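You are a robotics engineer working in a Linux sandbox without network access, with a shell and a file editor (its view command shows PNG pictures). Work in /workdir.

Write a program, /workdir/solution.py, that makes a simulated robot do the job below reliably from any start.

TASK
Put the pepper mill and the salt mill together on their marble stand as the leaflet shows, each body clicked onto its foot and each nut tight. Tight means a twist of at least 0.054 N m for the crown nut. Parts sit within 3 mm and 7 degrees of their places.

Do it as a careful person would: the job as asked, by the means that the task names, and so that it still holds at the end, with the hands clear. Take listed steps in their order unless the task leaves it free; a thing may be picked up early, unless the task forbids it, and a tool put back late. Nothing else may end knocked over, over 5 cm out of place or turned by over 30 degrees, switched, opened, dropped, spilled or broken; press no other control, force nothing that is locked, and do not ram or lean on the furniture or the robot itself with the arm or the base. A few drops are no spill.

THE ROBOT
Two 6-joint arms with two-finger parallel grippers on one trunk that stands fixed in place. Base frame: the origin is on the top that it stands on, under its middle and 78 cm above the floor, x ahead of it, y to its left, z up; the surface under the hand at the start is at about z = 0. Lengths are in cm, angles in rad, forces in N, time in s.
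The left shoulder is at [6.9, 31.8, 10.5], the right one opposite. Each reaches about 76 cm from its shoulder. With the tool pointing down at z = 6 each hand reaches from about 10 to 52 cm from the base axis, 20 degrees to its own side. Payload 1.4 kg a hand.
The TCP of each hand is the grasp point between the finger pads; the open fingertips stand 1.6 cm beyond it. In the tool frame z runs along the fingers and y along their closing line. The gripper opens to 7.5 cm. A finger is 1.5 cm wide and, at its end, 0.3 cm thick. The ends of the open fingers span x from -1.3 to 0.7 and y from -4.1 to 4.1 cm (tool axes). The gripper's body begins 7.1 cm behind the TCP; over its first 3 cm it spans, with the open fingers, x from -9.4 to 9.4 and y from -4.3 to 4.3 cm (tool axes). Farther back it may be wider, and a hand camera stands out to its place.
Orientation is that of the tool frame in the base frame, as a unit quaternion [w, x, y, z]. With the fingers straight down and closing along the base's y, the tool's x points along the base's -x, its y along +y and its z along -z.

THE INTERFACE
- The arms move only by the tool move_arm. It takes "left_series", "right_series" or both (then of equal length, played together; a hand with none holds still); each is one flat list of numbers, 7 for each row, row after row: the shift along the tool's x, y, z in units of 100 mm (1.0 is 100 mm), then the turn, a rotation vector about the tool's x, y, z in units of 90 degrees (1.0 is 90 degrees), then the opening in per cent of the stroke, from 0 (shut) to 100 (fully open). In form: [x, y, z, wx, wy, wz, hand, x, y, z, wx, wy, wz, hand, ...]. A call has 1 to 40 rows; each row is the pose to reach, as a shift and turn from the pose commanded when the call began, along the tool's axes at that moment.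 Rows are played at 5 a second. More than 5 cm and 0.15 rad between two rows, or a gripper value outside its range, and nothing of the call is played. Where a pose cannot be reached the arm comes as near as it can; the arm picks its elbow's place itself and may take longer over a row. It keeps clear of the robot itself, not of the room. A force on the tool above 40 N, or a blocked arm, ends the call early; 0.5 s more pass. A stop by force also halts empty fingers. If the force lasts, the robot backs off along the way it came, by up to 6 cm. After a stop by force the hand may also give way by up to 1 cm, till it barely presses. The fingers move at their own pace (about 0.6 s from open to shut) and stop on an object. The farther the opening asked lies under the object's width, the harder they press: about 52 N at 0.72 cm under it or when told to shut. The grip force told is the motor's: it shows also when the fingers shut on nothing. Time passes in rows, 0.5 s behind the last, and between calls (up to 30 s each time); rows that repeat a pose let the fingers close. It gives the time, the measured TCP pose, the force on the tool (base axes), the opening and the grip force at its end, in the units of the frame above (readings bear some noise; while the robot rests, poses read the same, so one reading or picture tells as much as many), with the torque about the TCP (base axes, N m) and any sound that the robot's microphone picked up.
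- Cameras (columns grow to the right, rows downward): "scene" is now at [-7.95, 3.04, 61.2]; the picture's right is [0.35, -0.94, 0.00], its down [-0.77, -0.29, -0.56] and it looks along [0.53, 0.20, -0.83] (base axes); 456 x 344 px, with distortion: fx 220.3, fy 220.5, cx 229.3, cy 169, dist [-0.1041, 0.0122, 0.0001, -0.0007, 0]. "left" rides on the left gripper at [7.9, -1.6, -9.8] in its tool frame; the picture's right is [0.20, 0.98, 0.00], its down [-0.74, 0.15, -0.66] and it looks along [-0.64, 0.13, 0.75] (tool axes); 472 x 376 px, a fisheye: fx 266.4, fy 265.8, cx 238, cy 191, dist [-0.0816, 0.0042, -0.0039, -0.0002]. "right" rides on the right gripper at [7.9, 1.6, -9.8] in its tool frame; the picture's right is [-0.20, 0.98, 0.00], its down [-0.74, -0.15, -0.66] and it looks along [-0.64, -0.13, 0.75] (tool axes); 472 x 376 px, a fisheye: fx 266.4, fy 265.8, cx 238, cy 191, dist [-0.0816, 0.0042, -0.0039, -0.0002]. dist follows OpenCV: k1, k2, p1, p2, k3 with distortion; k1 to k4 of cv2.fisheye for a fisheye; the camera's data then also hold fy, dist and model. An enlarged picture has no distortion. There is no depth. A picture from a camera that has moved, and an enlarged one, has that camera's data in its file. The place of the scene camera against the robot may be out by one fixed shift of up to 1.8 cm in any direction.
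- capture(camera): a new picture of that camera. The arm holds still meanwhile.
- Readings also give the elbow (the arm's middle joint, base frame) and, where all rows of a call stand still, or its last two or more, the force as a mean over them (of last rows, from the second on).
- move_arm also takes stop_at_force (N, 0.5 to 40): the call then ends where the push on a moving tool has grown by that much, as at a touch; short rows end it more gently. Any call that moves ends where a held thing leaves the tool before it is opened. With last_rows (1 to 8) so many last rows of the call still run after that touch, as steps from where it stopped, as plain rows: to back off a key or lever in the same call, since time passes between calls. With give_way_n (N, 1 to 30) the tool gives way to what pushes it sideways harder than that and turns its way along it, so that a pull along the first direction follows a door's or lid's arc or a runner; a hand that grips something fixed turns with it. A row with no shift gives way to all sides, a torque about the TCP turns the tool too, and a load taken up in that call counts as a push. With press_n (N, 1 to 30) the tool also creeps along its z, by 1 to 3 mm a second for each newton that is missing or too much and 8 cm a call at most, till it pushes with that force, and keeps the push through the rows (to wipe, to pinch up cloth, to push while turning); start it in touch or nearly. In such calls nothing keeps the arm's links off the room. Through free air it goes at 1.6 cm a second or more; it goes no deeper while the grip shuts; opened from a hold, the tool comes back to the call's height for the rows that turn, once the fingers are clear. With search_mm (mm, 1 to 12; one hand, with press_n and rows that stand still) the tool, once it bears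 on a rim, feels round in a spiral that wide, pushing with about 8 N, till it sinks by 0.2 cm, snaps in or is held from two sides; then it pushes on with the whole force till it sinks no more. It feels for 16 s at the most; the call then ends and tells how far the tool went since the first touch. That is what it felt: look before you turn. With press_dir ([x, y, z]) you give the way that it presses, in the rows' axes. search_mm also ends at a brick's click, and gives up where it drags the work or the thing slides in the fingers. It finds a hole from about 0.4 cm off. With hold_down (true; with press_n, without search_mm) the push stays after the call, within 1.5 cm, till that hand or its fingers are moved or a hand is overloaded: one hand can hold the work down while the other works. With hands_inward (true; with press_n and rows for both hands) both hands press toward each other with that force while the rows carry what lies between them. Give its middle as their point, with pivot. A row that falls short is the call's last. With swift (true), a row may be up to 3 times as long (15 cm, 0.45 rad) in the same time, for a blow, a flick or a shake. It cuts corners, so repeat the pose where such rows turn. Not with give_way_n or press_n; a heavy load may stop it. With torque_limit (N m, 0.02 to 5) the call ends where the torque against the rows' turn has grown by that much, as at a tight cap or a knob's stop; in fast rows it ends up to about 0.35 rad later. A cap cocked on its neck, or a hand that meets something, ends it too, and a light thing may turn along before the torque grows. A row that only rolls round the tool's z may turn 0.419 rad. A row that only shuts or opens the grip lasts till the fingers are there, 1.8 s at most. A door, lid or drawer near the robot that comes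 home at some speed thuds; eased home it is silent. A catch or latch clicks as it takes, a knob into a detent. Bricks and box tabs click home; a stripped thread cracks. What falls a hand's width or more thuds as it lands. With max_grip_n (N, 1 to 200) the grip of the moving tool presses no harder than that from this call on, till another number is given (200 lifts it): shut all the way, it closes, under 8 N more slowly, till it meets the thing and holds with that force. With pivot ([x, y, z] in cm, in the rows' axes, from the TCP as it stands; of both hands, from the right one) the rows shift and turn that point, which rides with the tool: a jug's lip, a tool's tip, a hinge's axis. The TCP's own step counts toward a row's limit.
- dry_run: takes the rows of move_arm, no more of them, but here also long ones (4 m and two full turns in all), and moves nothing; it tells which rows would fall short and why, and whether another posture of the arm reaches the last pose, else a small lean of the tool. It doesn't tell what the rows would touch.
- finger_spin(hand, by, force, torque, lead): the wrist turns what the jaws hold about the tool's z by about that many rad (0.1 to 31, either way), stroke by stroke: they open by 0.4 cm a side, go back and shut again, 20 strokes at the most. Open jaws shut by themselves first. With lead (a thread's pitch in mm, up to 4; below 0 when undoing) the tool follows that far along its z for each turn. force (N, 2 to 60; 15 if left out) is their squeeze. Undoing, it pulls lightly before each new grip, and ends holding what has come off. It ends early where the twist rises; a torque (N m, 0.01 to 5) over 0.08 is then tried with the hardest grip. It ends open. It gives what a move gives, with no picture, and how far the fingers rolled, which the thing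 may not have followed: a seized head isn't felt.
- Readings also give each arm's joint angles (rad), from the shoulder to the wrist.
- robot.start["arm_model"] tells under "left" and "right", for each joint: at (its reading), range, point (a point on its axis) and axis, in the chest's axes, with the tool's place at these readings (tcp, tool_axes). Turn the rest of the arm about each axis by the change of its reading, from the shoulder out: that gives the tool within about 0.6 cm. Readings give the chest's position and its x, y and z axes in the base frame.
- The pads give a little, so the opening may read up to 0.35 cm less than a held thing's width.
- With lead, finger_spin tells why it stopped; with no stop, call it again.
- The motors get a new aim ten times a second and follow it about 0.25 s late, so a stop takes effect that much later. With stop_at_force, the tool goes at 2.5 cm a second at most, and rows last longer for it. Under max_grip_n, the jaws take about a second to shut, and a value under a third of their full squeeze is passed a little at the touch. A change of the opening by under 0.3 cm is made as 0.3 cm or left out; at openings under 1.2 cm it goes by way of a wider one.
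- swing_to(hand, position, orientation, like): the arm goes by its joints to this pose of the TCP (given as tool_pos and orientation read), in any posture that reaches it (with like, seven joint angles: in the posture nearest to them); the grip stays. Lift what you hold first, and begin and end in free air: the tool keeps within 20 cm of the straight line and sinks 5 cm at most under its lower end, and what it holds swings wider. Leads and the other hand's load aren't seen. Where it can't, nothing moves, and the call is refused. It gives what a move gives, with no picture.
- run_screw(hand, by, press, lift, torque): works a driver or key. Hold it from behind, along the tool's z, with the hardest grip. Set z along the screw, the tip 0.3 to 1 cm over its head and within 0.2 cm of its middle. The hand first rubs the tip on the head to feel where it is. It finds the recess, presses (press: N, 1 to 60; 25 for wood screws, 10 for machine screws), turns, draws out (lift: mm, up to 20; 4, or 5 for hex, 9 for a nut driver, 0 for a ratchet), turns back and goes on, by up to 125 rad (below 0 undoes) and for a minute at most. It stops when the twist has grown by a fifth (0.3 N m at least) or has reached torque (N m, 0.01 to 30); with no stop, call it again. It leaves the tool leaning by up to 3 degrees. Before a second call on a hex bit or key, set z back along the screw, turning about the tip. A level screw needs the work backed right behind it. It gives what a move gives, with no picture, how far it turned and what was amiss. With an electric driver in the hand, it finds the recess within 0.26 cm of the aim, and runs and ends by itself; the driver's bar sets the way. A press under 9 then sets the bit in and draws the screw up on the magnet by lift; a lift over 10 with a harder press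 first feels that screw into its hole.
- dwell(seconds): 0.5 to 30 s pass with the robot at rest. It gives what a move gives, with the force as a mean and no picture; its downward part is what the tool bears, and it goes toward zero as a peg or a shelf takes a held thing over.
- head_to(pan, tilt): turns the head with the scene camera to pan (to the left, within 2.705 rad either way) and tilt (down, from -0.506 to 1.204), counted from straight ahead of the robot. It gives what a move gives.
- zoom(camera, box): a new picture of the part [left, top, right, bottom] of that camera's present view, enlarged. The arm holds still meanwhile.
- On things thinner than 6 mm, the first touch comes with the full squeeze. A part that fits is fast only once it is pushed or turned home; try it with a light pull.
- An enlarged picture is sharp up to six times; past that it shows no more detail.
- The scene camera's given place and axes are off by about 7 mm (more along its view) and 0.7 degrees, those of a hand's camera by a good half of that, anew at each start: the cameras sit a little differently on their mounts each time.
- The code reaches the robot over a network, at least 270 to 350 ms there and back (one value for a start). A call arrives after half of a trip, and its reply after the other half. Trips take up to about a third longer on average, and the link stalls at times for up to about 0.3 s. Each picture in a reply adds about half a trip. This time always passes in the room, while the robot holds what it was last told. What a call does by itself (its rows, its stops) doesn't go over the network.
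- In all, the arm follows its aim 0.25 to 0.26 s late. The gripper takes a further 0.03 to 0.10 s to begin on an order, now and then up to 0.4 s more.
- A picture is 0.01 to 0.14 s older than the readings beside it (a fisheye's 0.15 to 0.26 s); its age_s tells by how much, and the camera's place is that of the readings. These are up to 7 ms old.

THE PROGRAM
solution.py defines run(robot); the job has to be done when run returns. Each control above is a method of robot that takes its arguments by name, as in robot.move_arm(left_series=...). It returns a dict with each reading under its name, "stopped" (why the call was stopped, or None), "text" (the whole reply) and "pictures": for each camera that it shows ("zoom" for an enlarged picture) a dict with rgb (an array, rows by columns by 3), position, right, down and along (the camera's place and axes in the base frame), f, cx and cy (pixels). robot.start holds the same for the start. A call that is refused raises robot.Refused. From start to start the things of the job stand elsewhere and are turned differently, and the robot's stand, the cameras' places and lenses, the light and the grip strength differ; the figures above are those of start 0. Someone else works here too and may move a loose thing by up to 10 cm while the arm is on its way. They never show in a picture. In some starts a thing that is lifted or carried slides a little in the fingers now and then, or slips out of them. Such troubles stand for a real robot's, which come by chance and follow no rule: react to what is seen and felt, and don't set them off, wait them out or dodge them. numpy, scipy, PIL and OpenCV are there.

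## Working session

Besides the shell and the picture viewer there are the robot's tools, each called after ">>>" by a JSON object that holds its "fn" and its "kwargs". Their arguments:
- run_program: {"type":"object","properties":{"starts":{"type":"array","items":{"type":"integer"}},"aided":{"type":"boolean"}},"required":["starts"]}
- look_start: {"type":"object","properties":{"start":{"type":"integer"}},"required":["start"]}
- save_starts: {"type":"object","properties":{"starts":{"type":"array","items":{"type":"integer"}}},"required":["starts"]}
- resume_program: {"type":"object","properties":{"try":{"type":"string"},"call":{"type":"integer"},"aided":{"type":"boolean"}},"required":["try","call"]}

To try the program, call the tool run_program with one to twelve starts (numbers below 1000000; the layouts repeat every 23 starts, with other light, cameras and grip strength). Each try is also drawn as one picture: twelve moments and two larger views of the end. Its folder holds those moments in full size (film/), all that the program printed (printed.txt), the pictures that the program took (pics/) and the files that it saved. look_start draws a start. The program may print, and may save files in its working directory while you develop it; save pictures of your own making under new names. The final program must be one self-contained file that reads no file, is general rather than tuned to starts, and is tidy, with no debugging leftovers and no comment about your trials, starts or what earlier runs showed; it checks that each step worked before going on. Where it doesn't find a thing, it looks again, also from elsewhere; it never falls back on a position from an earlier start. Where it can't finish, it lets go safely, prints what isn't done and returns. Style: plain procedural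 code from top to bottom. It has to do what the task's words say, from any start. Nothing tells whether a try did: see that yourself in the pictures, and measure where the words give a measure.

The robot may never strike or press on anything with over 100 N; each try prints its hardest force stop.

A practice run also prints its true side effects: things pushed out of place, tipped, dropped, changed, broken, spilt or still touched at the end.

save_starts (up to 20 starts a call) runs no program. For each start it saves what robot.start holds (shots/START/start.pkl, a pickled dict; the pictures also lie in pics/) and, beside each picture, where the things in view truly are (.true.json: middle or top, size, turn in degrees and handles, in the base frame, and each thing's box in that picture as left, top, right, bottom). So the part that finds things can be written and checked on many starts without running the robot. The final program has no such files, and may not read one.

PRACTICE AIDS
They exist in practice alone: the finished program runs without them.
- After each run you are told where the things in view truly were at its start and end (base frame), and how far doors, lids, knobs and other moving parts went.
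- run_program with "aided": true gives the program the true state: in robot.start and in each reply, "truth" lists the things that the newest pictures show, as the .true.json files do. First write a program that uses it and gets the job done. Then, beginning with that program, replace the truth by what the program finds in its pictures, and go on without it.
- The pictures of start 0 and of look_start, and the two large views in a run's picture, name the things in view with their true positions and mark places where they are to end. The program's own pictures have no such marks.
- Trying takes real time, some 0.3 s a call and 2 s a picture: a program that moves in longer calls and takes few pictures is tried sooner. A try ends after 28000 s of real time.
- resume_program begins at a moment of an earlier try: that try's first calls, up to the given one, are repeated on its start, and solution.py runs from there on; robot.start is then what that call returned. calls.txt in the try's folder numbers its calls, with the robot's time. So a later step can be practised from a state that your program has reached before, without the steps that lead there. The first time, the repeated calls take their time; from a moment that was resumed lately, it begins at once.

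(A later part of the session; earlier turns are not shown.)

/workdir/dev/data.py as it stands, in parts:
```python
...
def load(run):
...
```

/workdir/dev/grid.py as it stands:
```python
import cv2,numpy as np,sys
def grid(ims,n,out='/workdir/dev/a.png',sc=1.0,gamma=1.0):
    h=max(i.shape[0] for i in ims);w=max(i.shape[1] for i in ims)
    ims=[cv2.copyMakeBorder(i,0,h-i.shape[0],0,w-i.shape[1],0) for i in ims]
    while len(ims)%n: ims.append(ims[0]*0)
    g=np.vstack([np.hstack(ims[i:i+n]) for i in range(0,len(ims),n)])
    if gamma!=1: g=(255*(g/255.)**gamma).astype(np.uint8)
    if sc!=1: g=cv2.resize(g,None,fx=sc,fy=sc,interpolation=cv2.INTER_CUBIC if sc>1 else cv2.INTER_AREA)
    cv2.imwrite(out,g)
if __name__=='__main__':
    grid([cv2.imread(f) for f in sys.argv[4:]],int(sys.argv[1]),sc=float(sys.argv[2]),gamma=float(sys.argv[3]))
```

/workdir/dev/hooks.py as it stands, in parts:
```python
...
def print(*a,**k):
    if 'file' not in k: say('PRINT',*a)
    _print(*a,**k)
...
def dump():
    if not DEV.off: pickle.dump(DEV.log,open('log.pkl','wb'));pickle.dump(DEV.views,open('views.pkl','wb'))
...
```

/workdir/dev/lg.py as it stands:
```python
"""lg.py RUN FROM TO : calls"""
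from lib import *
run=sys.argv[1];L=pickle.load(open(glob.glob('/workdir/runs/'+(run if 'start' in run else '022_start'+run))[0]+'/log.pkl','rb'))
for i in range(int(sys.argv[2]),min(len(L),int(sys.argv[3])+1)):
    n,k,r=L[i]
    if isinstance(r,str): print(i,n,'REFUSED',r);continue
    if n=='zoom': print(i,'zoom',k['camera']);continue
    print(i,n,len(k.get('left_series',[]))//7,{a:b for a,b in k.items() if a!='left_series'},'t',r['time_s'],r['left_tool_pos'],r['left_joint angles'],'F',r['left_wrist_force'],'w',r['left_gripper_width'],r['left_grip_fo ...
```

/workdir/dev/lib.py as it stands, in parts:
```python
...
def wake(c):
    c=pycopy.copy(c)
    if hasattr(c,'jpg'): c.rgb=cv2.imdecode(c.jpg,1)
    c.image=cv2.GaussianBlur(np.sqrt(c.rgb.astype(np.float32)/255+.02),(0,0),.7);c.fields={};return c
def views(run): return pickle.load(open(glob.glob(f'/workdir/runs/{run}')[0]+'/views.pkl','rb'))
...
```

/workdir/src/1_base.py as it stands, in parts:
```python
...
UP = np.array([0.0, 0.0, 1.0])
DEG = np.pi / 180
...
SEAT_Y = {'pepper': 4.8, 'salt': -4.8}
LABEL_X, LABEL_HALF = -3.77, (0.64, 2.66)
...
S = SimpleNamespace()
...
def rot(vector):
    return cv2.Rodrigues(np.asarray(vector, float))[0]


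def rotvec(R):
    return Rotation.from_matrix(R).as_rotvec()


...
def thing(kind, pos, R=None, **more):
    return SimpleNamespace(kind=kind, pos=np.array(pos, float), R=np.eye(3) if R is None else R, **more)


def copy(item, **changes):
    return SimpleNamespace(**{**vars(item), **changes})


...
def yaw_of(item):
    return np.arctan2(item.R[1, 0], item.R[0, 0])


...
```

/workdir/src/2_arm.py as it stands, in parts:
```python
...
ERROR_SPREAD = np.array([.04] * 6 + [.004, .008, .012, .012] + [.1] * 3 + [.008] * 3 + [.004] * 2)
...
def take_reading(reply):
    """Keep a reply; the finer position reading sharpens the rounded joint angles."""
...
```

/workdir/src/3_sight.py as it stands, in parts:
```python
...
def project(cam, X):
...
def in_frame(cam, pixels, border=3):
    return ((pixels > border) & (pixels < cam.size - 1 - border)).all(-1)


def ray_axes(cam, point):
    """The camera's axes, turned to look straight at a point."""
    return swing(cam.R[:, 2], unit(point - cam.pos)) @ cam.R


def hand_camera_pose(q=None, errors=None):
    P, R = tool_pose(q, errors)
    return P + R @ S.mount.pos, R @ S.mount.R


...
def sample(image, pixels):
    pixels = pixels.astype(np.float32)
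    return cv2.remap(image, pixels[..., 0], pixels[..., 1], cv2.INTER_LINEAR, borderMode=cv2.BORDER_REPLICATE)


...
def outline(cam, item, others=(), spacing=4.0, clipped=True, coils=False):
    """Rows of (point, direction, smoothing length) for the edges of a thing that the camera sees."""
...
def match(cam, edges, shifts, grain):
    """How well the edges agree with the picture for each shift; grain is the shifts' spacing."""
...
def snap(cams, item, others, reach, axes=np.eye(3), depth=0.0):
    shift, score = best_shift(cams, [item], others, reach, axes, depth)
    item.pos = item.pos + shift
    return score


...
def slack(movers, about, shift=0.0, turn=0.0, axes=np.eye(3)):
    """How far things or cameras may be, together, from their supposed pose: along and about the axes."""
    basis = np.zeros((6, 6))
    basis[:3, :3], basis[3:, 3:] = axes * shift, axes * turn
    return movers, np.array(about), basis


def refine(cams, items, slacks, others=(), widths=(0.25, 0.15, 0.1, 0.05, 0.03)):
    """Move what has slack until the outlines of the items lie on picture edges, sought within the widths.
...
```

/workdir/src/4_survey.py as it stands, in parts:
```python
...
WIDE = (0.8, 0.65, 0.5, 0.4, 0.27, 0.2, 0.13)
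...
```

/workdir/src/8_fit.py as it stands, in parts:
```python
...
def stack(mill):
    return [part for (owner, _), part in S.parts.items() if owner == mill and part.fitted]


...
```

```bash
cd /workdir/runs; for s in 4 21; do echo "== $s"; awk '/install pepper shaft/{f=1} f' 022_start$s/trace.txt | cut -c1-210 | sed -E 's/tip[^s]*s /s /' | head -60 | grep -vE '^\[[0-9]+ [0-9]+s\] trim' ; done; echo == 6;  awk '/install pepper ring/{f=1} f' 022_start6/trace.txt | cut -c1-210 | head -20; cd ../dev; python3 lg.py 6 152 160
```

```text
== 4
[120 294s] #### install pepper shaft
[122 304s] sight shaft d [-1.4  -0.22 -0.  ] z 0.01 s 0.86 off [ 2.24 -1.2  -1.92] | E[-0.61 -0.16  0.01] y-89 t0 L-1.9
[124 308s] sight shaft d [ 0.32 -0.06 -0.05] z -0.04 s 0.92 off [ 0.48 -0.18 -0.09] | E[-0.19 -0.25 -0.04] y-89 t0 L-1.9
[126 310s] sight shaft d [ 0.13 -0.02 -0.15] z -0.18 s 0.96 off [ 0.25 -0.01 -0.33] | E[-0.02 -0.28 -0.19] y-89 t0 L-1.9
[129 319s] dip 0.47 0.48
[131 325s] == picked the pepper shaft 0.51 heading -15
[131 325s] fit heading -15
[134 328s] watch shaft d [ 0.24  0.18 -0.07] L 2.61 off [0.1  0.31] lean [-1.4  1. ] s 0.98 0.51 [1.0, 1.0] | E[-0.07  0.03  0.11] y-88 t1 L2.5
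[137 332s] watch shaft d [0.07 0.01 0.06] L 1.01 off [-0.16  0.07] lean [0.  0.2] s 0.93 0.54 [0.9, 0.9] | E[-0.05 -0.    0.11] y-88 t1 L0.9
[141 340s] watch shaft d [-0.05 -0.06 -0.03] L 1.02 off [ 0.09 -0.03] lean [-0.4  0.5] s 0.94 0.55 [0.9, 0.9] | E[-0.06  0.03  0.02] y-88 t1 L1.0
[142 345s] dip 2.02 1.75
[144 345s] watch shaft d [0.01 0.04 0.03] L -0.7 off [-0.05 -0.02] lean [3.  1.1] s 0.94 0.51 [0.9, 0.9] | E[-0.08  0.02  0.09] y-88 t3 L-0.8
[148 350s] watch shaft d [-0.   -0.01  0.04] L -0.76 off [-0.   -0.01] lean [-0.6 -0. ] s 0.93 0.47 [0.9, 0.9] | E[-0.07 -0.01  0.04] y-88 t0 L-0.8
[148 350s] #### install salt shaft
[150 358s] sight shaft d [-0.71  0.26 -0.05] z -0.01 s 0.91 off [ 2.43 -2.13 -2.47] | E[-0.43  0.33 -0.01] y-90 t0 L-1.9
[152 362s] sight shaft d [ 0.17 -0.1   0.07] z 0.06 s 0.91 off [ 0.27 -0.23  0.09] | E[-0.24  0.21  0.06] y-90 t0 L-1.9
[155 371s] == picked the salt shaft 0.51 heading -37
[155 371s] fit heading -38
[158 374s] watch shaft d [-0.08 -0.43 -1.02] L 1.99 off [-0.81 -1.97] lean [1.5 2.9] s 0.95 0.51 [0.9, 1.0] | E[-0.13 -0.01  0.08] y-85 t3 L1.8
[163 384s] watch shaft d [-0.02 -0.22 -0.01] L 1.38 off [-0.88 -2.2 ] lean [0.9 2.9] s 0.96 0.62 [0.9, 1.0] | E[-0.07 -0.04  0.07] y-85 t3 L1.2
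[168 395s] watch shaft d [-0.   -0.04  0.  ] L 1.39 off [-0.86 -2.21] lean [1.  3.4] s 0.96 0.65 [0.9, 1.0] | E[-0.14  0.01  0.08] y-86 t4 L1.2
[173 405s] watch shaft d [ 0.02 -0.03 -0.01] L 1.38 off [-0.83 -2.21] lean [0.8 3. ] s 0.96 0.65 [0.9, 1.0] | E[-0.14 -0.05  0.07] y-86 t3 L1.2
[178 415s] watch shaft d [-0.03 -0.02  0.04] L 1.39 off [-0.82 -2.22] lean [0.7 3.5] s 0.97 0.63 [0.9, 1.0] | E[-0.13 -0.09  0.08] y-87 t4 L1.2
[183 425s] watch shaft d [ 0.04 -0.07  0.  ] L 1.4 off [-0.78 -2.22] lean [0.5 3. ] s 0.96 0.63 [0.9, 1.0] | E[-0.13 -0.05  0.09] y-87 t3 L1.2
[184 431s] dip 2.4 0.27
[186 431s] watch shaft d [ 0.44  0.35 -0.2 ] L 0.97 off [ 0.64 -3.13] lean [-1.3  4.6] s 0.6 0.27 [0.9, 0.6] | E[ 0.17 -0.27 -0.25] y-85 t7 L1.1
[189 435s] watch shaft d [-0.07  0.34 -0.57] L 0.45 off [ 0.63 -3.22] lean [-0.3 -0.3] s 0.58 0.33 [0.9, 0.6] | E[ 0.18 -0.25 -0.75] y-82 t10 L1.1
[194 446s] watch shaft d [-0.34 -0.56  0.8 ] L 1.5 off [-0.76 -2.14] lean [2.1 2.5] s 0.95 0.63 [0.9, 1.0] | E[-0.1  -0.04  0.08] y-97 t4 L1.3
[199 458s] watch shaft d [-0.05 -0.11  0.08] L 1.44 off [-0.73 -2.19] lean [0.5 2.9] s 0.96 0.61 [0.9, 1.0] | E[-0.18 -0.14  0.13] y-98 t3 L1.2
[204 468s] watch shaft d [-0.   -0.03 -0.03] L 1.44 off [-0.65 -2.19] lean [0.2 2.8] s 0.95 0.62 [0.9, 1.0] | E[-0.23 -0.15  0.13] y-98 t3 L1.2
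[209 478s] watch shaft d [-0.   -0.04  0.  ] L 1.45 off [-0.58 -2.19] lean [-0.   2.6] s 0.96 0.6 [0.9, 1.0] | E[-0.29 -0.07  0.15] y-98 t3 L1.3
[214 488s] watch shaft d [ 0.03 -0.04  0.06] L 1.47 off [-0.57 -2.19] lean [0.3 2.9] s 0.95 0.6 [0.9, 0.9] | E[-0.23 -0.14  0.16] y-99 t3 L1.2
[215 494s] dip 2.47 0.29
[217 494s] watch shaft d [ 0.68  0.16 -0.72] L 0.5 off [ 1.22 -3.33] lean [-5.3  6.7] s 0.65 0.33 [0.9, 0.7] | E[-0.14 -0.22 -0.77] y-91 t8 L1.1
[220 498s] watch shaft d [-0.2   0.48 -0.18] L 0.92 off [ 1.02 -2.95] lean [ 0.3 -0.6] s 0.6 0.28 [0.9, 0.6] | E[-0.15 -0.22 -0.88] y-88 t17 L1.6
[224 506s] watch shaft d [ 0.33 -0.3  -0.13] L 0.61 off [ 0.31 -0.2 ] lean [-1.5 -0.1] s 0.66 0.3 [0.9, 0.7] | E[-0.07 -0.21 -1.  ] y-89 t16 L1.5
[228 516s] watch shaft d [ 0.03 -0.01  0.  ] L 0.58 off [0.38 0.04] lean [-2.5 -0. ] s 0.63 0.3 [0.9, 0.6] | E[-0.22 -0.06 -1.03] y-89 t16 L1.5
[232 526s] watch shaft d [ 0.03  0.12 -0.05] L 0.58 off [0.39 0.11] lean [-2.7 -0. ] s 0.61 0.28 [0.9, 0.6] | E[-0.24 -0.1  -1.03] y-89 t16 L1.5
[236 536s] watch shaft d [-0.06 -0.04  0.03] L 0.62 off [0.33 0.1 ] lean [-2.3 -0.4] s 0.63 0.29 [0.9, 0.6] | E[-0.15 -0.15 -0.99] y-90 t16 L1.5
[240 546s] watch shaft d [-0.02 -0.06  0.03] L 0.65 off [0.26 0.09] lean [-2.2 -0.4] s 0.61 0.3 [0.9, 0.6] | E[-0.2  -0.06 -0.96] y-90 t16 L1.5
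[241 551s] dip 1.65 0.45
[243 551s] watch shaft d [ 0.21 -0.11 -0.04] L 0.15 off [ 1.19 -0.57] lean [-2.6  0.9] s 0.54 0.25 [0.9, 0.5] | E[ 0.07 -0.26 -1.25] y-88 t21 L1.3
== 21
[92 216s] #### install pepper shaft
[94 226s] sight shaft d [-0.32 -0.4  -0.05] z -0.04 s 0.93 off [ 3.48 -0.56 -2.24] | E[-0.21 -0.26 -0.04] y-90 t0 L-1.9
[96 229s] sight shaft d [0.15 0.04 0.03] z -0.0 s 0.94 off [0.27 0.06 0.14] | E[-0.03 -0.24 -0.  ] y-90 t0 L-1.9
[99 239s] == picked the pepper shaft 0.51 heading -5
[99 239s] fit heading -4
[102 242s] watch shaft d [ 0.22  0.42 -0.22] L 3.13 off [0.9  1.91] lean [-1.1 -3.4] s 0.55 0.33 [0.9, 0.5] | E[ 0.07 -0.02  1.22] y-76 t4 L1.8
[105 247s] watch shaft d [0.02 0.13 0.04] L 2.51 off [1.16 2.01] lean [-3.2 -3.9] s 0.53 0.31 [0.9, 0.5] | E[-0.03 -0.07  1.19] y-76 t6 L1.2
[110 258s] watch shaft d [-0.27  0.08  0.09] L 2.62 off [1.39 1.98] lean [-2.8 -3.6] s 0.51 0.32 [0.9, 0.5] | E[-0.04 -0.08  1.3 ] y-78 t4 L1.2
[115 269s] watch shaft d [-0.12  0.02 -0.1 ] L 2.53 off [1.33 1.97] lean [-3.  -2.2] s 0.53 0.31 [0.9, 0.5] | E[-0.02 -0.01  1.22] y-77 t4 L1.2
[120 280s] watch shaft d [ 0.41 -0.22 -0.17] L 2.31 off [2.1  0.72] lean [-5.5 -0.3] s 0.56 0.31 [0.9, 0.6] | E[0.03 0.08 0.97] y-74 t7 L1.2
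[125 291s] watch shaft d [ 0.7  -0.05 -0.92] L 1.33 off [2.24 0.68] lean [-8.4 -0.9] s 0.92 0.6 [1.0, 0.9] | E[0.11 0.07 0.06] y-74 t9 L1.1
[130 302s] watch shaft d [1.21 0.01 0.07] L 1.33 off [2.19 0.62] lean [-8.2 -0.3] s 0.91 0.5 [0.9, 0.9] | E[ 0.19  0.08 -0.04] y-73 t10 L1.1
[131 308s] dip 2.33 0.99
[133 308s] watch shaft d [-0.4  -0.14  0.01] L 0.31 off [3.13 0.6 ] lean [-5.7 -1.3] s 0.92 0.49 [0.9, 0.9] | E[ 0.13  0.12 -0.13] y-74 t6 L0.3
[136 311s] watch shaft d [-0.52 -0.17 -0.11] L 0.68 off [2.8  0.51] lean [0.3 0.2] s 0.88 0.53 [1.0, 0.9] | E[ 0.04  0.11 -0.02] y-76 t1 L0.7
[141 321s] watch shaft d [1.31 0.14 0.23] L 1.44 off [2.35 0.33] lean [-4.   0.6] s 0.77 0.47 [0.9, 0.8] | E[0.37 0.08 0.12] y-75 t9 L1.2
[146 332s] watch shaft d [-0.32 -0.14  0.22] L 1.33 off [0.6 0. ] lean [0.1 0.9] s 0.55 0.21 [0.9, 0.6] | E[-0.19  0.1   0.23] y-78 t16 L1.1
[150 342s] watch shaft d [-0.12 -0.11  0.1 ] L 1.44 off [ 0.51 -0.09] lean [1.  1.4] s 0.59 0.22 [0.9, 0.6] | E[-0.17  0.08  0.24] y-78 t16 L1.1
[155 352s] watch shaft d [ 0.04 -0.08 -0.1 ] L 0.92 off [ 0.65 -0.09] lean [0.3 0.7] s 0.54 0.22 [0.9, 0.5] | E[0.09 0.1  0.22] y-78 t19 L0.7
[159 362s] watch shaft d [-0.19 -0.01  0.16] L 1.09 off [ 0.47 -0.03] lean [2.1 0.7] s 0.56 0.22 [0.9, 0.6] | E[0.12 0.05 0.38] y-78 t19 L0.7
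[160 368s] dip 2.09 0.04
[162 368s] watch shaft d [ 1.21  0.21 -0.07] L 0.98 off [3.   0.13] lean [-9.5 -1.4] s 0.9 0.48 [0.9, 0.9] | E[0.14 0.15 0.08] y-78 t11 L0.7
[165 372s] watch shaft d [-0.34 -0.03 -0.16] L 0.68 off [2.86 0.09] lean [-1.  -0.2] s 0.93 0.53 [0.9, 0.9] | E[ 0.14  0.15 -0.02] y-79 t1 L0.7
[170 383s] watch shaft d [ 0.11  0.04 -0.04] L 1.0 off [0.83 0.09] lean [-0.3  0.4] s 0.57 0.21 [0.9, 0.6] | E[-0.31  0.13 -0.1 ] y-78 t14 L1.0
[175 393s] watch shaft d [-0.16 -0.05 -0.01] L 0.76 off [-0.04 -0.11] lean [-0.8 -0.4] s 0.49 0.15 [0.9, 0.5] | E[-0.74  0.04 -0.14] y-79 t19 L0.9
[176 399s] dip 1.76 0.29
[178 399s] watch shaft d [ 0.32  0.1  -0.02] L 0.44 off [ 0.7  -0.12] lean [-1.7 -0.7] s 0.48 0.15 [0.9, 0.5] | E[-0.52  0.09 -0.26] y-79 t16 L0.6
[181 403s] watch shaft d [-0.06 -0.05 -0.18] L 0.56 off [ 0.69 -0.05] lean [-0.4 -0.3] s 0.52 0.16 [0.9, 0.5] | E[-0.47  0.11 -0.34] y-80 t15 L0.8
[185 413s] watch shaft d [0.22 0.1  0.12] L 0.69 off [0.73 0.04] lean [-2.2 -0.5] s 0.5 0.15 [0.9, 0.5] | E[-0.63  0.08 -0.22] y-79 t15 L0.8
[189 423s] watch shaft d [ 0.02 -0.03  0.06] L 0.75 off [0.73 0.01] lean [-2.1 -0.1] s 0.49 0.15 [0.9, 0.5] | E[-0.62  0.09 -0.25] y-79 t15 L0.8
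[193 433s] watch shaft d [ 0.03  0.06 -0.02] L 0.73 off [0.75 0.03] lean [-2.  -0.3] s 0.5 0.15 [0.9, 0.5] | E[-0.6   0.08 -0.27] y-79 t15 L0.9
[197 443s] watch shaft d [-0.05  0.01  0.04] L 0.79 off [0.68 0.01] lean [-1.3 -0.3] s 0.52 0.16 [0.9, 0.5] | E[-0.57  0.06 -0.22] y-79 t15 L0.9
[201 453s] watch shaft d [ 0.48 -0.06 -0.08] L 0.71 off [ 1.14 -0.08] lean [-1.1  0.2] s 0.55 0.19 [0.9, 0.6] | E[-0.1   0.03 -0.29] y-79 t15 L0.9
[202 458s] dip 1.71 0.27
[204 458s] watch shaft d [ 0.2  -0.25 -0.18] L 0.25 off [ 1.82 -0.35] lean [0.  2.4] s 0.6 0.27 [0.9, 0.6] | E[ 0.33  0.12 -0.56] y-79 t12 L0.6
[207 462s] watch shaft d [-0.15  0.05  0.11] L 0.95 off [ 1.67 -0.42] lean [-0.7  0.4] s 0.57 0.25 [0.9, 0.6] | E[ 0.28  0.01 -0.35] y-80 t12 L1.2
[212 473s] watch shaft d [ 0.18 -0.06  0.02] L 0.79 off [ 0.46 -0.03] lean [-1.1 -0.3] s 0.57 0.2 [0.9, 0.6] | E[ 0.03  0.03 -0.31] y-80 t17 L1.1
[216 482s] watch shaft d [-0.05 -0.07  0.02] L 0.82 off [ 0.37 -0.02] lean [-0.5  0.5] s 0.57 0.17 [0.9, 0.6] | E[ 0.01  0.13 -0.28] y-80 t17 L1.1
[220 492s] watch shaft d [-0.12 -0.03  0.1 ] L 0.93 off [0.25 0.04] lean [-0.4  0.5] s 0.56 0.19 [0.9, 0.6] | E[-0.09  0.1  -0.27] y-80 t17 L1.1
== 6
[149 329s] #### install pepper ring
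[152 343s] sight ring d [-0.24 -0.25  0.21] z 0.21 s 0.92 off [-0.21 -0.2  -2.11] | E[-0.02 -0.01  0.21] y-90 t0 L-2.0
[154 345s] sight ring d [ 0.21 -0.12  0.06] z 0.27 s 0.9 off [ 0.13 -0.07 -0.01] | E[ 0.19 -0.13  0.27] y-90 t0 L-2.0
[155 350s] trim [ 0.13 -0.07] -> [-0.07 -0.04] 1
[157 354s] == picked the pepper ring 3.08 heading 125
[157 354s] fit heading -28
[158 358s] STOPPED move_arm stopped in row 11 (left hand): the held thing left the tool; the commanded pose is now the measured one
[158 358s]    TEXT heard: thud
[158 358s]    TEXT stopped in row 11 (left hand): the held thing left the tool; the commanded pose is now the measured one
[159 359s] PRINT the arm was stopped: stopped in row 11 (left hand): the held thing left the tool; the commanded pose is now the measured one; trying again
[176 385s] survey 14 pbody[ 3.9 21.4] sbody[  4.5 -15.2] shead[-4.3 29.7] phead[ 3.8 29.3] sring[-13.   -5.6] pring[-8.9 30. ] pspring[-11.2  23.5] sspring[-11.2  17.9] pnut[-16.4  23.5] snut[-16.4  17.8]
[178 422s] sight ring d [ 1.16 -0.74 -0.09] z -0.09 s 0.43 off [ 1.37 -0.77 -2.37] | E[ 1.67 -0.56 -0.39] y-89 t90 L-2.6
[178 422s] == picked the pepper ring 5.0 heading -2
[178 422s] PRINT the pepper ring is not where it was; trying again
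[194 447s] survey 14 sbody[  4.5 -15.1] pbody[ 4.1 21.3] shead[-4.3 29.6] phead[ 3.9 29.6] sring[-12.9  -5.3] pring[-8.8 30.1] pspring[-11.1  23.5] sspring[-11.1  17.8] pnut[-16.4  23.4] snut[-16.4  17.8]
[196 484s] sight ring d [ 0.87 -0.76 -0.06] z -0.06 s 0.42 off [ 1.08 -0.83 -2.37] | E[ 1.48 -0.48 -0.36] y-89 t90 L-2.6
[196 484s] == picked the pepper ring 5.0 heading -1
[196 484s] PRINT the pepper ring is not where it was; trying again
[212 509s] survey 14 pbody[ 4.3 21.2] sbody[  4.6 -14.9] shead[-4.2 29.6] phead[ 3.7 29.6] sring[-13.   -5.6] pring[-8.9 30. ] pspring[-11.   17.8] sspring[-11.   23.4] pnut[-16.3  23.4] snut[-16.3  17.7]
[214 546s] sight ring d [ 0.94 -0.63 -0.07] z -0.07 s 0.41 off [ 1.23 -0.67 -2.41] | E[ 1.46 -0.45 -0.37] y-89 t90 L-2.6
152 zoom left
153 move_arm 6 {} t 345.4 [26.57, 54.16, 6.45] [-0.641, 0.154, 0.0, 1.943, 1.011, 2.253, 1.538] F [0.8, 0.2, 1.6] w 4.98 0.0 []
154 zoom left
155 move_arm 13 {} t 349.7 [26.75, 54.13, 6.4] [-0.641, 0.154, 0.0, 1.943, 1.005, 2.244, 1.536] F [0.9, 0.8, 0.2] w 4.98 0.1 []
156 move_arm 3 {'max_grip_n': 35} t 351.8 [26.72, 54.16, 6.4] [-0.642, 0.154, 0.0, 1.941, 1.005, 2.244, 1.536] F [-0.4, 0.0, 0.0] w 3.08 35.3 []
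157 move_arm 6 {} t 353.9 [26.68, 54.09, 9.53] [-0.641, 0.136, 0.0, 1.834, 1.141, 2.244, 1.538] F [-0.4, -0.2, -2.2] w 3.08 35.6 []
158 move_arm 40 {} t 358.2 [27.15, 54.06, 24.31] [-0.63, 0.042, 0.0, 1.361, 1.445, 2.229, 1.175] F [0.4, -0.2, -1.0] w 0.0 46.3 ['heard: thud', 'stopped in row 11 (left hand): the held thing left the tool; the commanded pose is now the measured one']
159 swing_to 0 {'hand': 'left', 'position': [27.153765669049747, 54.06062864084744, 24.311224119882535], 'orientation': [np.float64(-0.2185892210003642), np.float64(0.7641242450823069), np.float64(-0.5430027108388982), np.float64(-0.2710736921234825)]} t 359.3 [27.11, 54.09, 24.31] [-0.632, 0.042, 0.0, 1.361, 1.445, 2.231, 1.173] F [1.3, -0.2, 1.2] w 0.0 46.4 []
160 move_arm 3 {} t 361.0 [27.1, 54.11, 24.32] [-0.632, 0.042, 0.0, 1.361, 1.447, 2.231, 1.173] F [-0.4, 0.6, -1.1] w 1.4 0.0 []
```

```bash
cd /workdir/dev; export OMP_NUM_THREADS=1; cat > cal_data.py <<'E'
"""collect (q, cam) of the calibration views of a batch -> cal_sets.pkl"""
import lib
from lib import *
import replay,os
out={}
for d in sorted(glob.glob('/workdir/runs/022_start*')):
    run=os.path.basename(d);ck=pickle.load(open(sorted(glob.glob(d+'/ck_*'))[0],'rb'))
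    V=views(run);log=pickle.load(open(d+'/log.pkl','rb'));vars(S).update(ck)
    items=[]
    for v in V[3:11]:
        take_reading(log[v.n-1][2]);items.append((S.q.copy(),v.cams[0]))
    tr=[t for l in log[1:30] for t in l[2].get('truth',[]) if t['name']=='marble mill stand'][0]
    out[run]=dict(ck=ck,items=items,scene=[V[1].cams[0],V[2].cams[0]],true=np.r_[tr['centre'][:2],5.6]);print(run,(ck['errors']/ERROR_SPREAD).round(1),ck['stand'].pos-out[run]['true'],round(yaw_of(ck['stand'])/DEG,1))
pickle.dump(out,open('cal_sets.pkl','wb'))
E
python3 cal_data.py
python3 - <<'E'
from lib import *
D=pickle.load(open('cal_sets.pkl','rb'));ims=[]
for run in ('022_start15','022_start3','022_start12'):
    for q,c in D[run]['items'][:2]:
        c=wake(c);l=np.log(c.image);h=l-l.mean(2,keepdims=True)
        ims+=[cv2.resize(c.rgb[:,:,::-1],(380,380)),cv2.resize(np.clip(128+400*h[:,:,::-1],0,255).astype(np.uint8),(380,380))]
montage(ims,4)
E
```

```text
Traceback (most recent call last):
  File "/workdir/dev/cal_data.py", line 12, in <module>
    tr=[t for l in log[1:30] for t in l[2].get('truth',[]) if t['name']=='marble mill stand'][0]
       ~~~~~~~~~~~~~~~~~~~~~~~~~~~~~~~~~~~~~~~~~~~~~~~~~~~~~~~~~~~~~~~~~~~~~~~~~~~~~~~~~~~~~~^^^
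IndexError: list index out of range
Traceback (most recent call last):
  File "<stdin>", line 2, in <module>
FileNotFoundError: [Errno 2] No such file or directory: 'cal_sets.pkl'
```

View /workdir/dev/a.png

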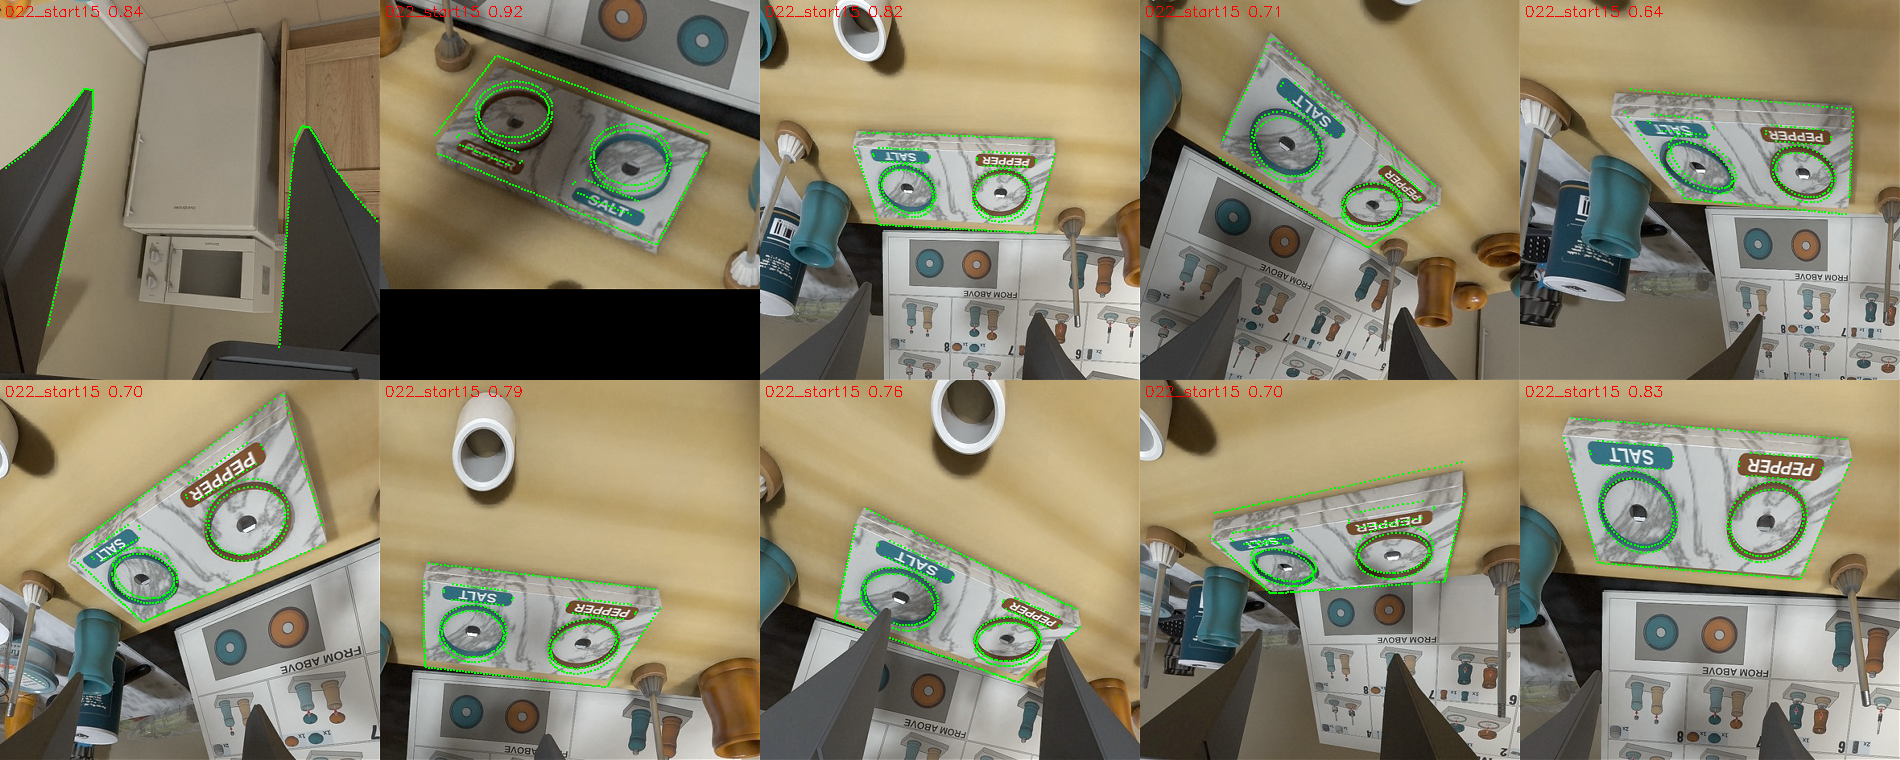

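```bash
cd /workdir/dev; export OMP_NUM_THREADS=1; sed -i 's/log\[1:30\] for t in l\[2\].get/log[0:90] for t in l[2].get/' cal_data.py; python3 cal_data.py
python3 - <<'E'
from lib import *
D=pickle.load(open('cal_sets.pkl','rb'));ims=[]
for run in ('022_start15','022_start3','022_start12'):
    for q,c in D[run]['items'][:2]:
        c=wake(c);l=np.log(c.image);h=l-l.mean(2,keepdims=True)
        ims+=[cv2.resize(c.rgb[:,:,::-1],(380,380)),cv2.resize(np.clip(128+400*h[:,:,::-1],0,255).astype(np.uint8),(380,380))]
montage(ims,4)
E
```

```text
022_start0 [-0.1 -1.3  0.6 -0.1 -0.7  0.5  1.3 -0.2  0.9 -1.4  0.8 -0.   0.6 -0.9  1.5 -0.1  0.1 -0.2] [-0.49 -0.37  0.15] -0.3
022_start10 [-0.1 -1.1  0.4  0.8 -0.7  0.   1.   0.1  0.6 -0.9  0.7 -0.9  0.5 -0.4 -0.3  0.3  1.5 -0.5] [-1.31 -0.46  0.17] -0.5
022_start11 [-0.  -0.7  0.3  0.5  0.3  0.4  1.   0.1  1.  -0.2 -0.1 -0.3  0.3 -1.4 -0.2  0.   0.1 -0.6] [-1.08  0.04  0.08] 0.1
022_start12 [ 1.2 -0.8 -0.3  1.1  1.1 -2.6  1.7  0.4  0.9  0.1  1.  -0.   0.7  0.4  1.6  0.3  0.3 -0.9] [-1.38 -0.54  0.01] -2.6
022_start13 [ 0.1 -0.9 -0.1 -0.9  0.5 -1.9  1.1  0.1  0.7 -1.8  1.3 -0.1  0.9 -1.3  1.   0.3  0.3  0.4] [ 0.6   0.41 -0.01] -0.1
022_start15 [ 0.4  1.2 -0.2 -1.6 -0.4 -1.2  0.8  0.2  1.1 -1.  -1.1 -0.3 -0.5  0.8  3.5  0.3  0.2  0.8] [ 0.57 -0.79 -1.78] -1.7
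022_start2 [ 0.1 -0.7  0.1  0.4 -0.5  0.2  1.   0.1  0.7 -0.5  1.  -0.6  0.   0.2 -0.2  0.2 -0.4 -0.5] [-0.66 -0.61  0.07] -0.9
022_start21 [ 0.1 -0.6 -0.1 -0.2  0.6  0.4  0.8  0.1  0.7 -0.7 -0.1 -0.4  0.5 -0.5 -0.2  0.   1.3 -0.4] [0.1  0.31 0.13] 0.4
022_start3 [-0.5 -0.7  0.  -1.1  0.3 -0.6  0.9 -0.1  0.8  0.1  1.5 -0.5  0.2 -0.6 -0.4  0.3  0.1 -0.1] [0.75 0.84 0.03] 1.0
022_start4 [ 0.2 -1.3 -0.3  0.1  0.9  1.3  1.4  0.3  1.  -0.3  0.9 -0.6  0.4 -0.   0.9 -0.  -0.6  0.4] [-0.34  0.09  0.3 ] 0.1
022_start6 [ 0.1 -0.9  0.2  0.   1.4 -0.3  0.9  0.   0.6 -0.9  0.6 -0.3  0.2 -0.8  1.3  0.2 -0.1 -0.3] [-0.32  0.83  0.07] 0.6
022_start8 [ 0.1 -0.8 -0.   0.7 -0.2  1.   0.9  0.1  0.7 -0.9  0.3 -0.5  0.7 -0.2 -0.   0.   0.4 -0. ] [-0.95 -0.35  0.2 ] -0.4
```

View /workdir/dev/a.png

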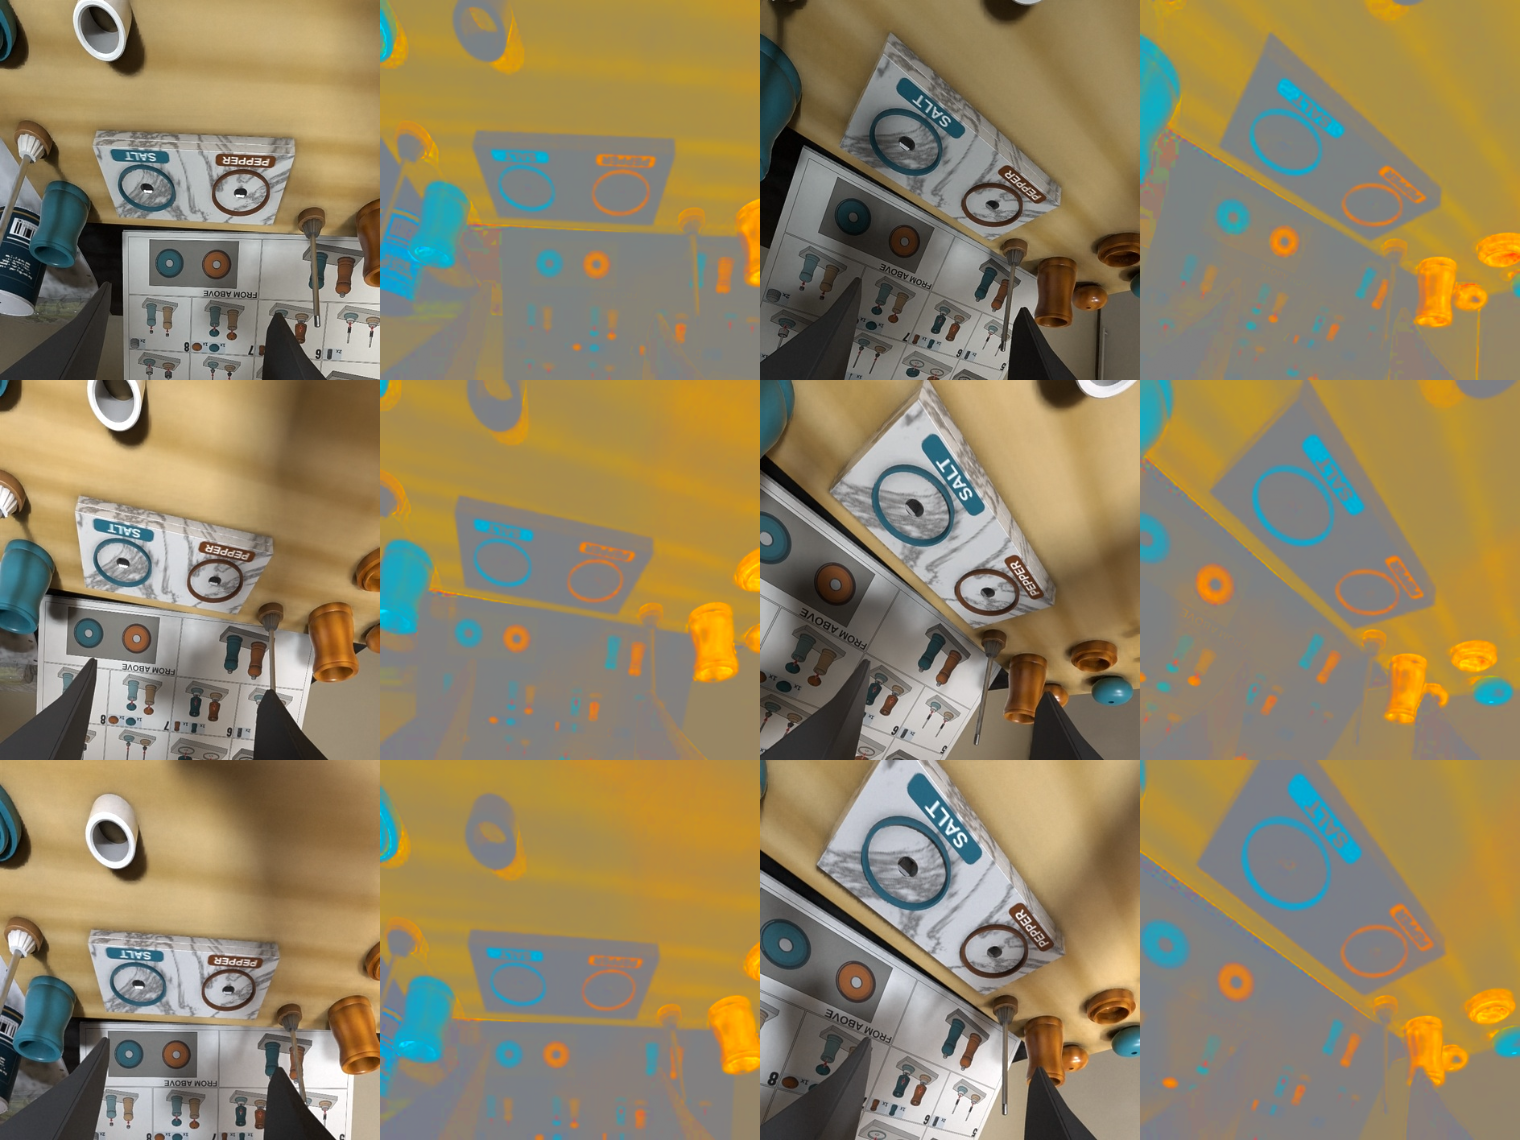

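```bash
cd /workdir/dev; export OMP_NUM_THREADS=1; cat > cal_t.py <<'E'
from lib import *
import time
D=pickle.load(open('cal_sets.pkl','rb'))
def hues(cam):
    logs=np.log(cam.image);return copy(cam,image=0.8*(logs-logs.mean(2,keepdims=True)),fields={})
def fitA(cam,guess,reach):
    best=None
    for yaw in np.array([0,-4,4,-8,8][:5 if reach>2 else 1])*DEG:
        stand=thing('stand',guess.pos,rot(UP*yaw)@guess.R);snap([cam],stand,(),reach)
        refine([cam],[stand],[slack([stand],stand.pos,reach,0.03*reach)],(),WIDE)
        if best is None or stand.support>best.support: best=stand
        if stand.support>0.75: break
    return best
def fitB(cam,guess,reach):
    plain=hues(cam);tries=[]
    for yaw in np.array([0,-5,5])*DEG:
        stand=thing('stand',guess.pos,rot(UP*yaw)@guess.R)
        snap([plain],stand,(),reach,ray_axes(cam,stand.pos),0.6*reach)
        refine([plain],[stand],[slack([stand],stand.pos,2,0.1)],(),WIDE)
        tries.append((match(plain,outline(plain,stand),np.zeros((1,3)),0.05)[0],stand))
    stand.score,stand=max(tries,key=lambda t:t[0])
    refine([cam],[stand],[slack([stand],stand.pos,2,0.1)],(),(0.13,0.1,0.05))
    stand.score=match(plain,outline(plain,stand),np.zeros((1,3)),0.05)[0]
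    return stand
def fitC(cam,guess,reach):
    plain=hues(cam);stand=copy(guess)
    snap([plain],stand,(),reach,ray_axes(cam,stand.pos),0.6*reach)
    red=plain.image[...,0]-plain.image[...,1]
    X=np.stack(np.meshgrid(np.arange(-4.6,4.61,.2),np.arange(-9,9.01,.2),[0],indexing='ij'),-1)[:,:,0]
    pat=np.zeros(X.shape[:2],np.float32)
    for mill,colour in (('pepper',.5),('salt',-.8)):
        aside=np.abs(X[...,1]-SEAT_Y[mill]);rim=np.abs(np.hypot(X[...,0],aside)-2.77)
        pat[(np.abs(X[...,0]-LABEL_X)<LABEL_HALF[0])&(aside<LABEL_HALF[1])]=.7*colour;pat[rim<.2]=colour
        X[...,2]+=.25*np.clip(1.6-rim/.35,0,1)
    x=np.zeros(6)
    for blur in (5,5,5,4,4,3,3,2,2,1.5,1.5):
        def seen(x):
            P=X@(rot(x[3:]*.1)@stand.R).T+stand.pos+x[:3]*2
            return cv2.GaussianBlur(sample(red,project(cam,P)),(0,0),blur).ravel()
        s=seen(x);J=np.array([(seen(x+.02*e)-s)/.02 for e in np.eye(6)]).T
        p=cv2.GaussianBlur(pat,(0,0),blur).ravel()
        P=(X@(rot(x[3:]*.1)@stand.R).T+stand.pos+x[:3]*2).reshape(-1,3);w=in_frame(cam,project(cam,P))
        A=np.c_[J,-p,np.ones(len(p))][w]/.3;b=-s[w]/.3
        d=np.linalg.solve(A.T@A+np.diag([1]*6+[0,0]),A.T@b-np.r_[x,0,0]);x+=d[:6]
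    stand.pos=stand.pos+2*x[:3];stand.R=rot(x[3:]*.1)@stand.R
    refine([plain],[stand],[slack([stand],stand.pos,2,0.1)],(),WIDE[3:])
    refine([cam],[stand],[slack([stand],stand.pos,2,0.1)],(),(0.13,0.1,0.05))
    stand.score=match(plain,outline(plain,stand),np.zeros((1,3)),0.05)[0]
    return stand
rng=np.random.default_rng(0);res={k:[] for k in sys.argv[1]};T={k:0 for k in res}
for run,d in D.items():
    vars(S).update(d['ck'])
    for i,(q,c) in enumerate(d['items']):
        if (i+len(run))%2: continue
        c=wake(c);c.pos,c.R=hand_camera_pose(q);ref=fitB(c,S.stand,3.0)
        r2=fitC(c,ref,1.0)
        if r2.score>ref.score: ref=r2
        line_=f'{run} {i} ref {ref.score:.2f} {ref.support:.2f} |'
        for t in range(2):
            g=thing('stand',ref.pos+rng.normal(size=3)*[1.3,1.3,1.0],rot(rng.normal(size=3)*3*DEG)@ref.R)
            for k in res:
                t0=time.time();s=globals()['fit'+k](c,g,4.0);T[k]+=time.time()-t0
                e=(np.linalg.norm(s.pos-ref.pos),np.linalg.norm(rotvec(s.R@ref.R.T))/DEG);res[k].append(e)
                if e[0]>.15 or e[1]>.6: line_+=f' {k} {e[0]:.2f} {e[1]:.1f} s{s.support:.2f} {getattr(s,"score",0):.2f};'
        print(line_,flush=True)
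for k,e in res.items(): e=np.array(e);print(k,((e[:,0]>.15)|(e[:,1]>.6)).mean(),np.median(e,0),T[k]/len(e))
E
python3 cal_t.py ABC
```

```text
022_start0 0 ref 0.41 0.96 |
022_start0 2 ref 0.49 0.94 |
022_start0 4 ref 0.47 0.96 |
022_start0 6 ref 0.38 0.90 |
022_start10 1 ref 0.52 0.92 |
022_start10 3 ref 0.51 0.93 | A 0.67 6.5 s0.60 0.00;
022_start10 5 ref 0.47 0.97 | A 1.02 7.3 s0.61 0.00; C 0.72 7.5 s0.55 0.18;
022_start10 7 ref 0.55 0.94 |
022_start11 1 ref 0.59 0.94 | A 1.17 5.3 s0.66 0.00;
022_start11 3 ref 0.59 0.95 |
022_start11 5 ref 0.57 0.97 | C 0.89 7.9 s0.62 0.22;
022_start11 7 ref 0.62 0.95 |
022_start12 1 ref 0.57 0.94 | A 1.24 6.8 s0.72 0.00;
022_start12 3 ref 0.59 0.96 | A 0.58 4.2 s0.72 0.00;
022_start12 5 ref 0.55 0.97 |
022_start12 7 ref 0.60 0.97 |
022_start13 1 ref 0.62 0.95 |
022_start13 3 ref 0.60 0.95 |
022_start13 5 ref 0.57 0.96 | A 0.54 5.6 s0.63 0.00; B 0.37 6.1 s0.61 0.27;
022_start13 7 ref 0.64 0.93 | C 0.55 6.7 s0.59 0.26; A 2.14 8.2 s0.65 0.00;
022_start15 1 ref 0.60 0.98 | A 0.25 0.5 s0.93 0.00; C 1.41 7.6 s0.62 0.24; A 0.27 0.5 s0.92 0.00;
022_start15 3 ref 0.58 0.96 |
022_start15 5 ref 0.59 0.98 |
022_start15 7 ref 0.65 0.96 | A 0.71 5.0 s0.70 0.00; A 4.32 4.4 s0.61 0.00;
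022_start2 0 ref 0.51 0.97 |
022_start2 2 ref 0.48 0.94 | A 0.66 8.0 s0.60 0.00; B 2.34 13.7 s0.58 0.19; C 1.34 16.1 s0.53 0.14;
022_start2 4 ref 0.54 0.91 |
022_start2 6 ref 0.42 0.91 |
022_start21 1 ref 0.60 0.98 |
022_start21 3 ref 0.57 0.95 | A 1.59 6.3 s0.65 0.00;
022_start21 5 ref 0.58 0.96 | A 0.33 7.8 s0.75 0.00;
022_start21 7 ref 0.63 0.94 | A 0.32 1.2 s0.76 0.00;
022_start3 0 ref 0.57 0.99 |
022_start3 2 ref 0.59 0.97 |
022_start3 4 ref 0.58 0.98 | B 1.18 5.3 s0.64 0.26; C 1.86 12.3 s0.61 0.21;
022_start3 6 ref 0.46 0.97 | A 0.74 1.8 s0.76 0.00; C 1.32 16.8 s0.65 0.15; A 0.73 1.9 s0.75 0.00; C 0.29 7.5 s0.66 0.22;
022_start4 0 ref 0.61 0.97 |
022_start4 2 ref 0.61 0.97 |
022_start4 4 ref 0.62 0.99 |
022_start4 6 ref 0.52 0.96 | A 4.82 2.8 s0.65 0.00; C 0.25 6.5 s0.68 0.27; A 0.26 7.5 s0.72 0.00; B 0.24 7.1 s0.72 0.30;
022_start6 0 ref 0.56 0.97 | A 0.30 8.5 s0.80 0.00;
022_start6 2 ref 0.60 0.96 | A 0.68 5.3 s0.69 0.00; A 0.58 7.5 s0.72 0.00; B 0.37 8.2 s0.72 0.38;
022_start6 4 ref 0.59 0.98 |
022_start6 6 ref 0.49 0.97 | A 1.29 4.4 s0.66 0.00;
022_start8 0 ref 0.53 0.96 |
022_start8 2 ref 0.57 0.94 |
022_start8 4 ref 0.56 0.97 | C 1.20 7.5 s0.56 0.22;
022_start8 6 ref 0.47 0.94 | A 0.82 1.4 s0.71 0.00;
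A 0.25 [0.   0.03] 0.19405723363161087
B 0.052083333333333336 [0. 0.] 1.024354601899783
C 0.10416666666666667 [0.   0.01] 0.4373839572072029
```

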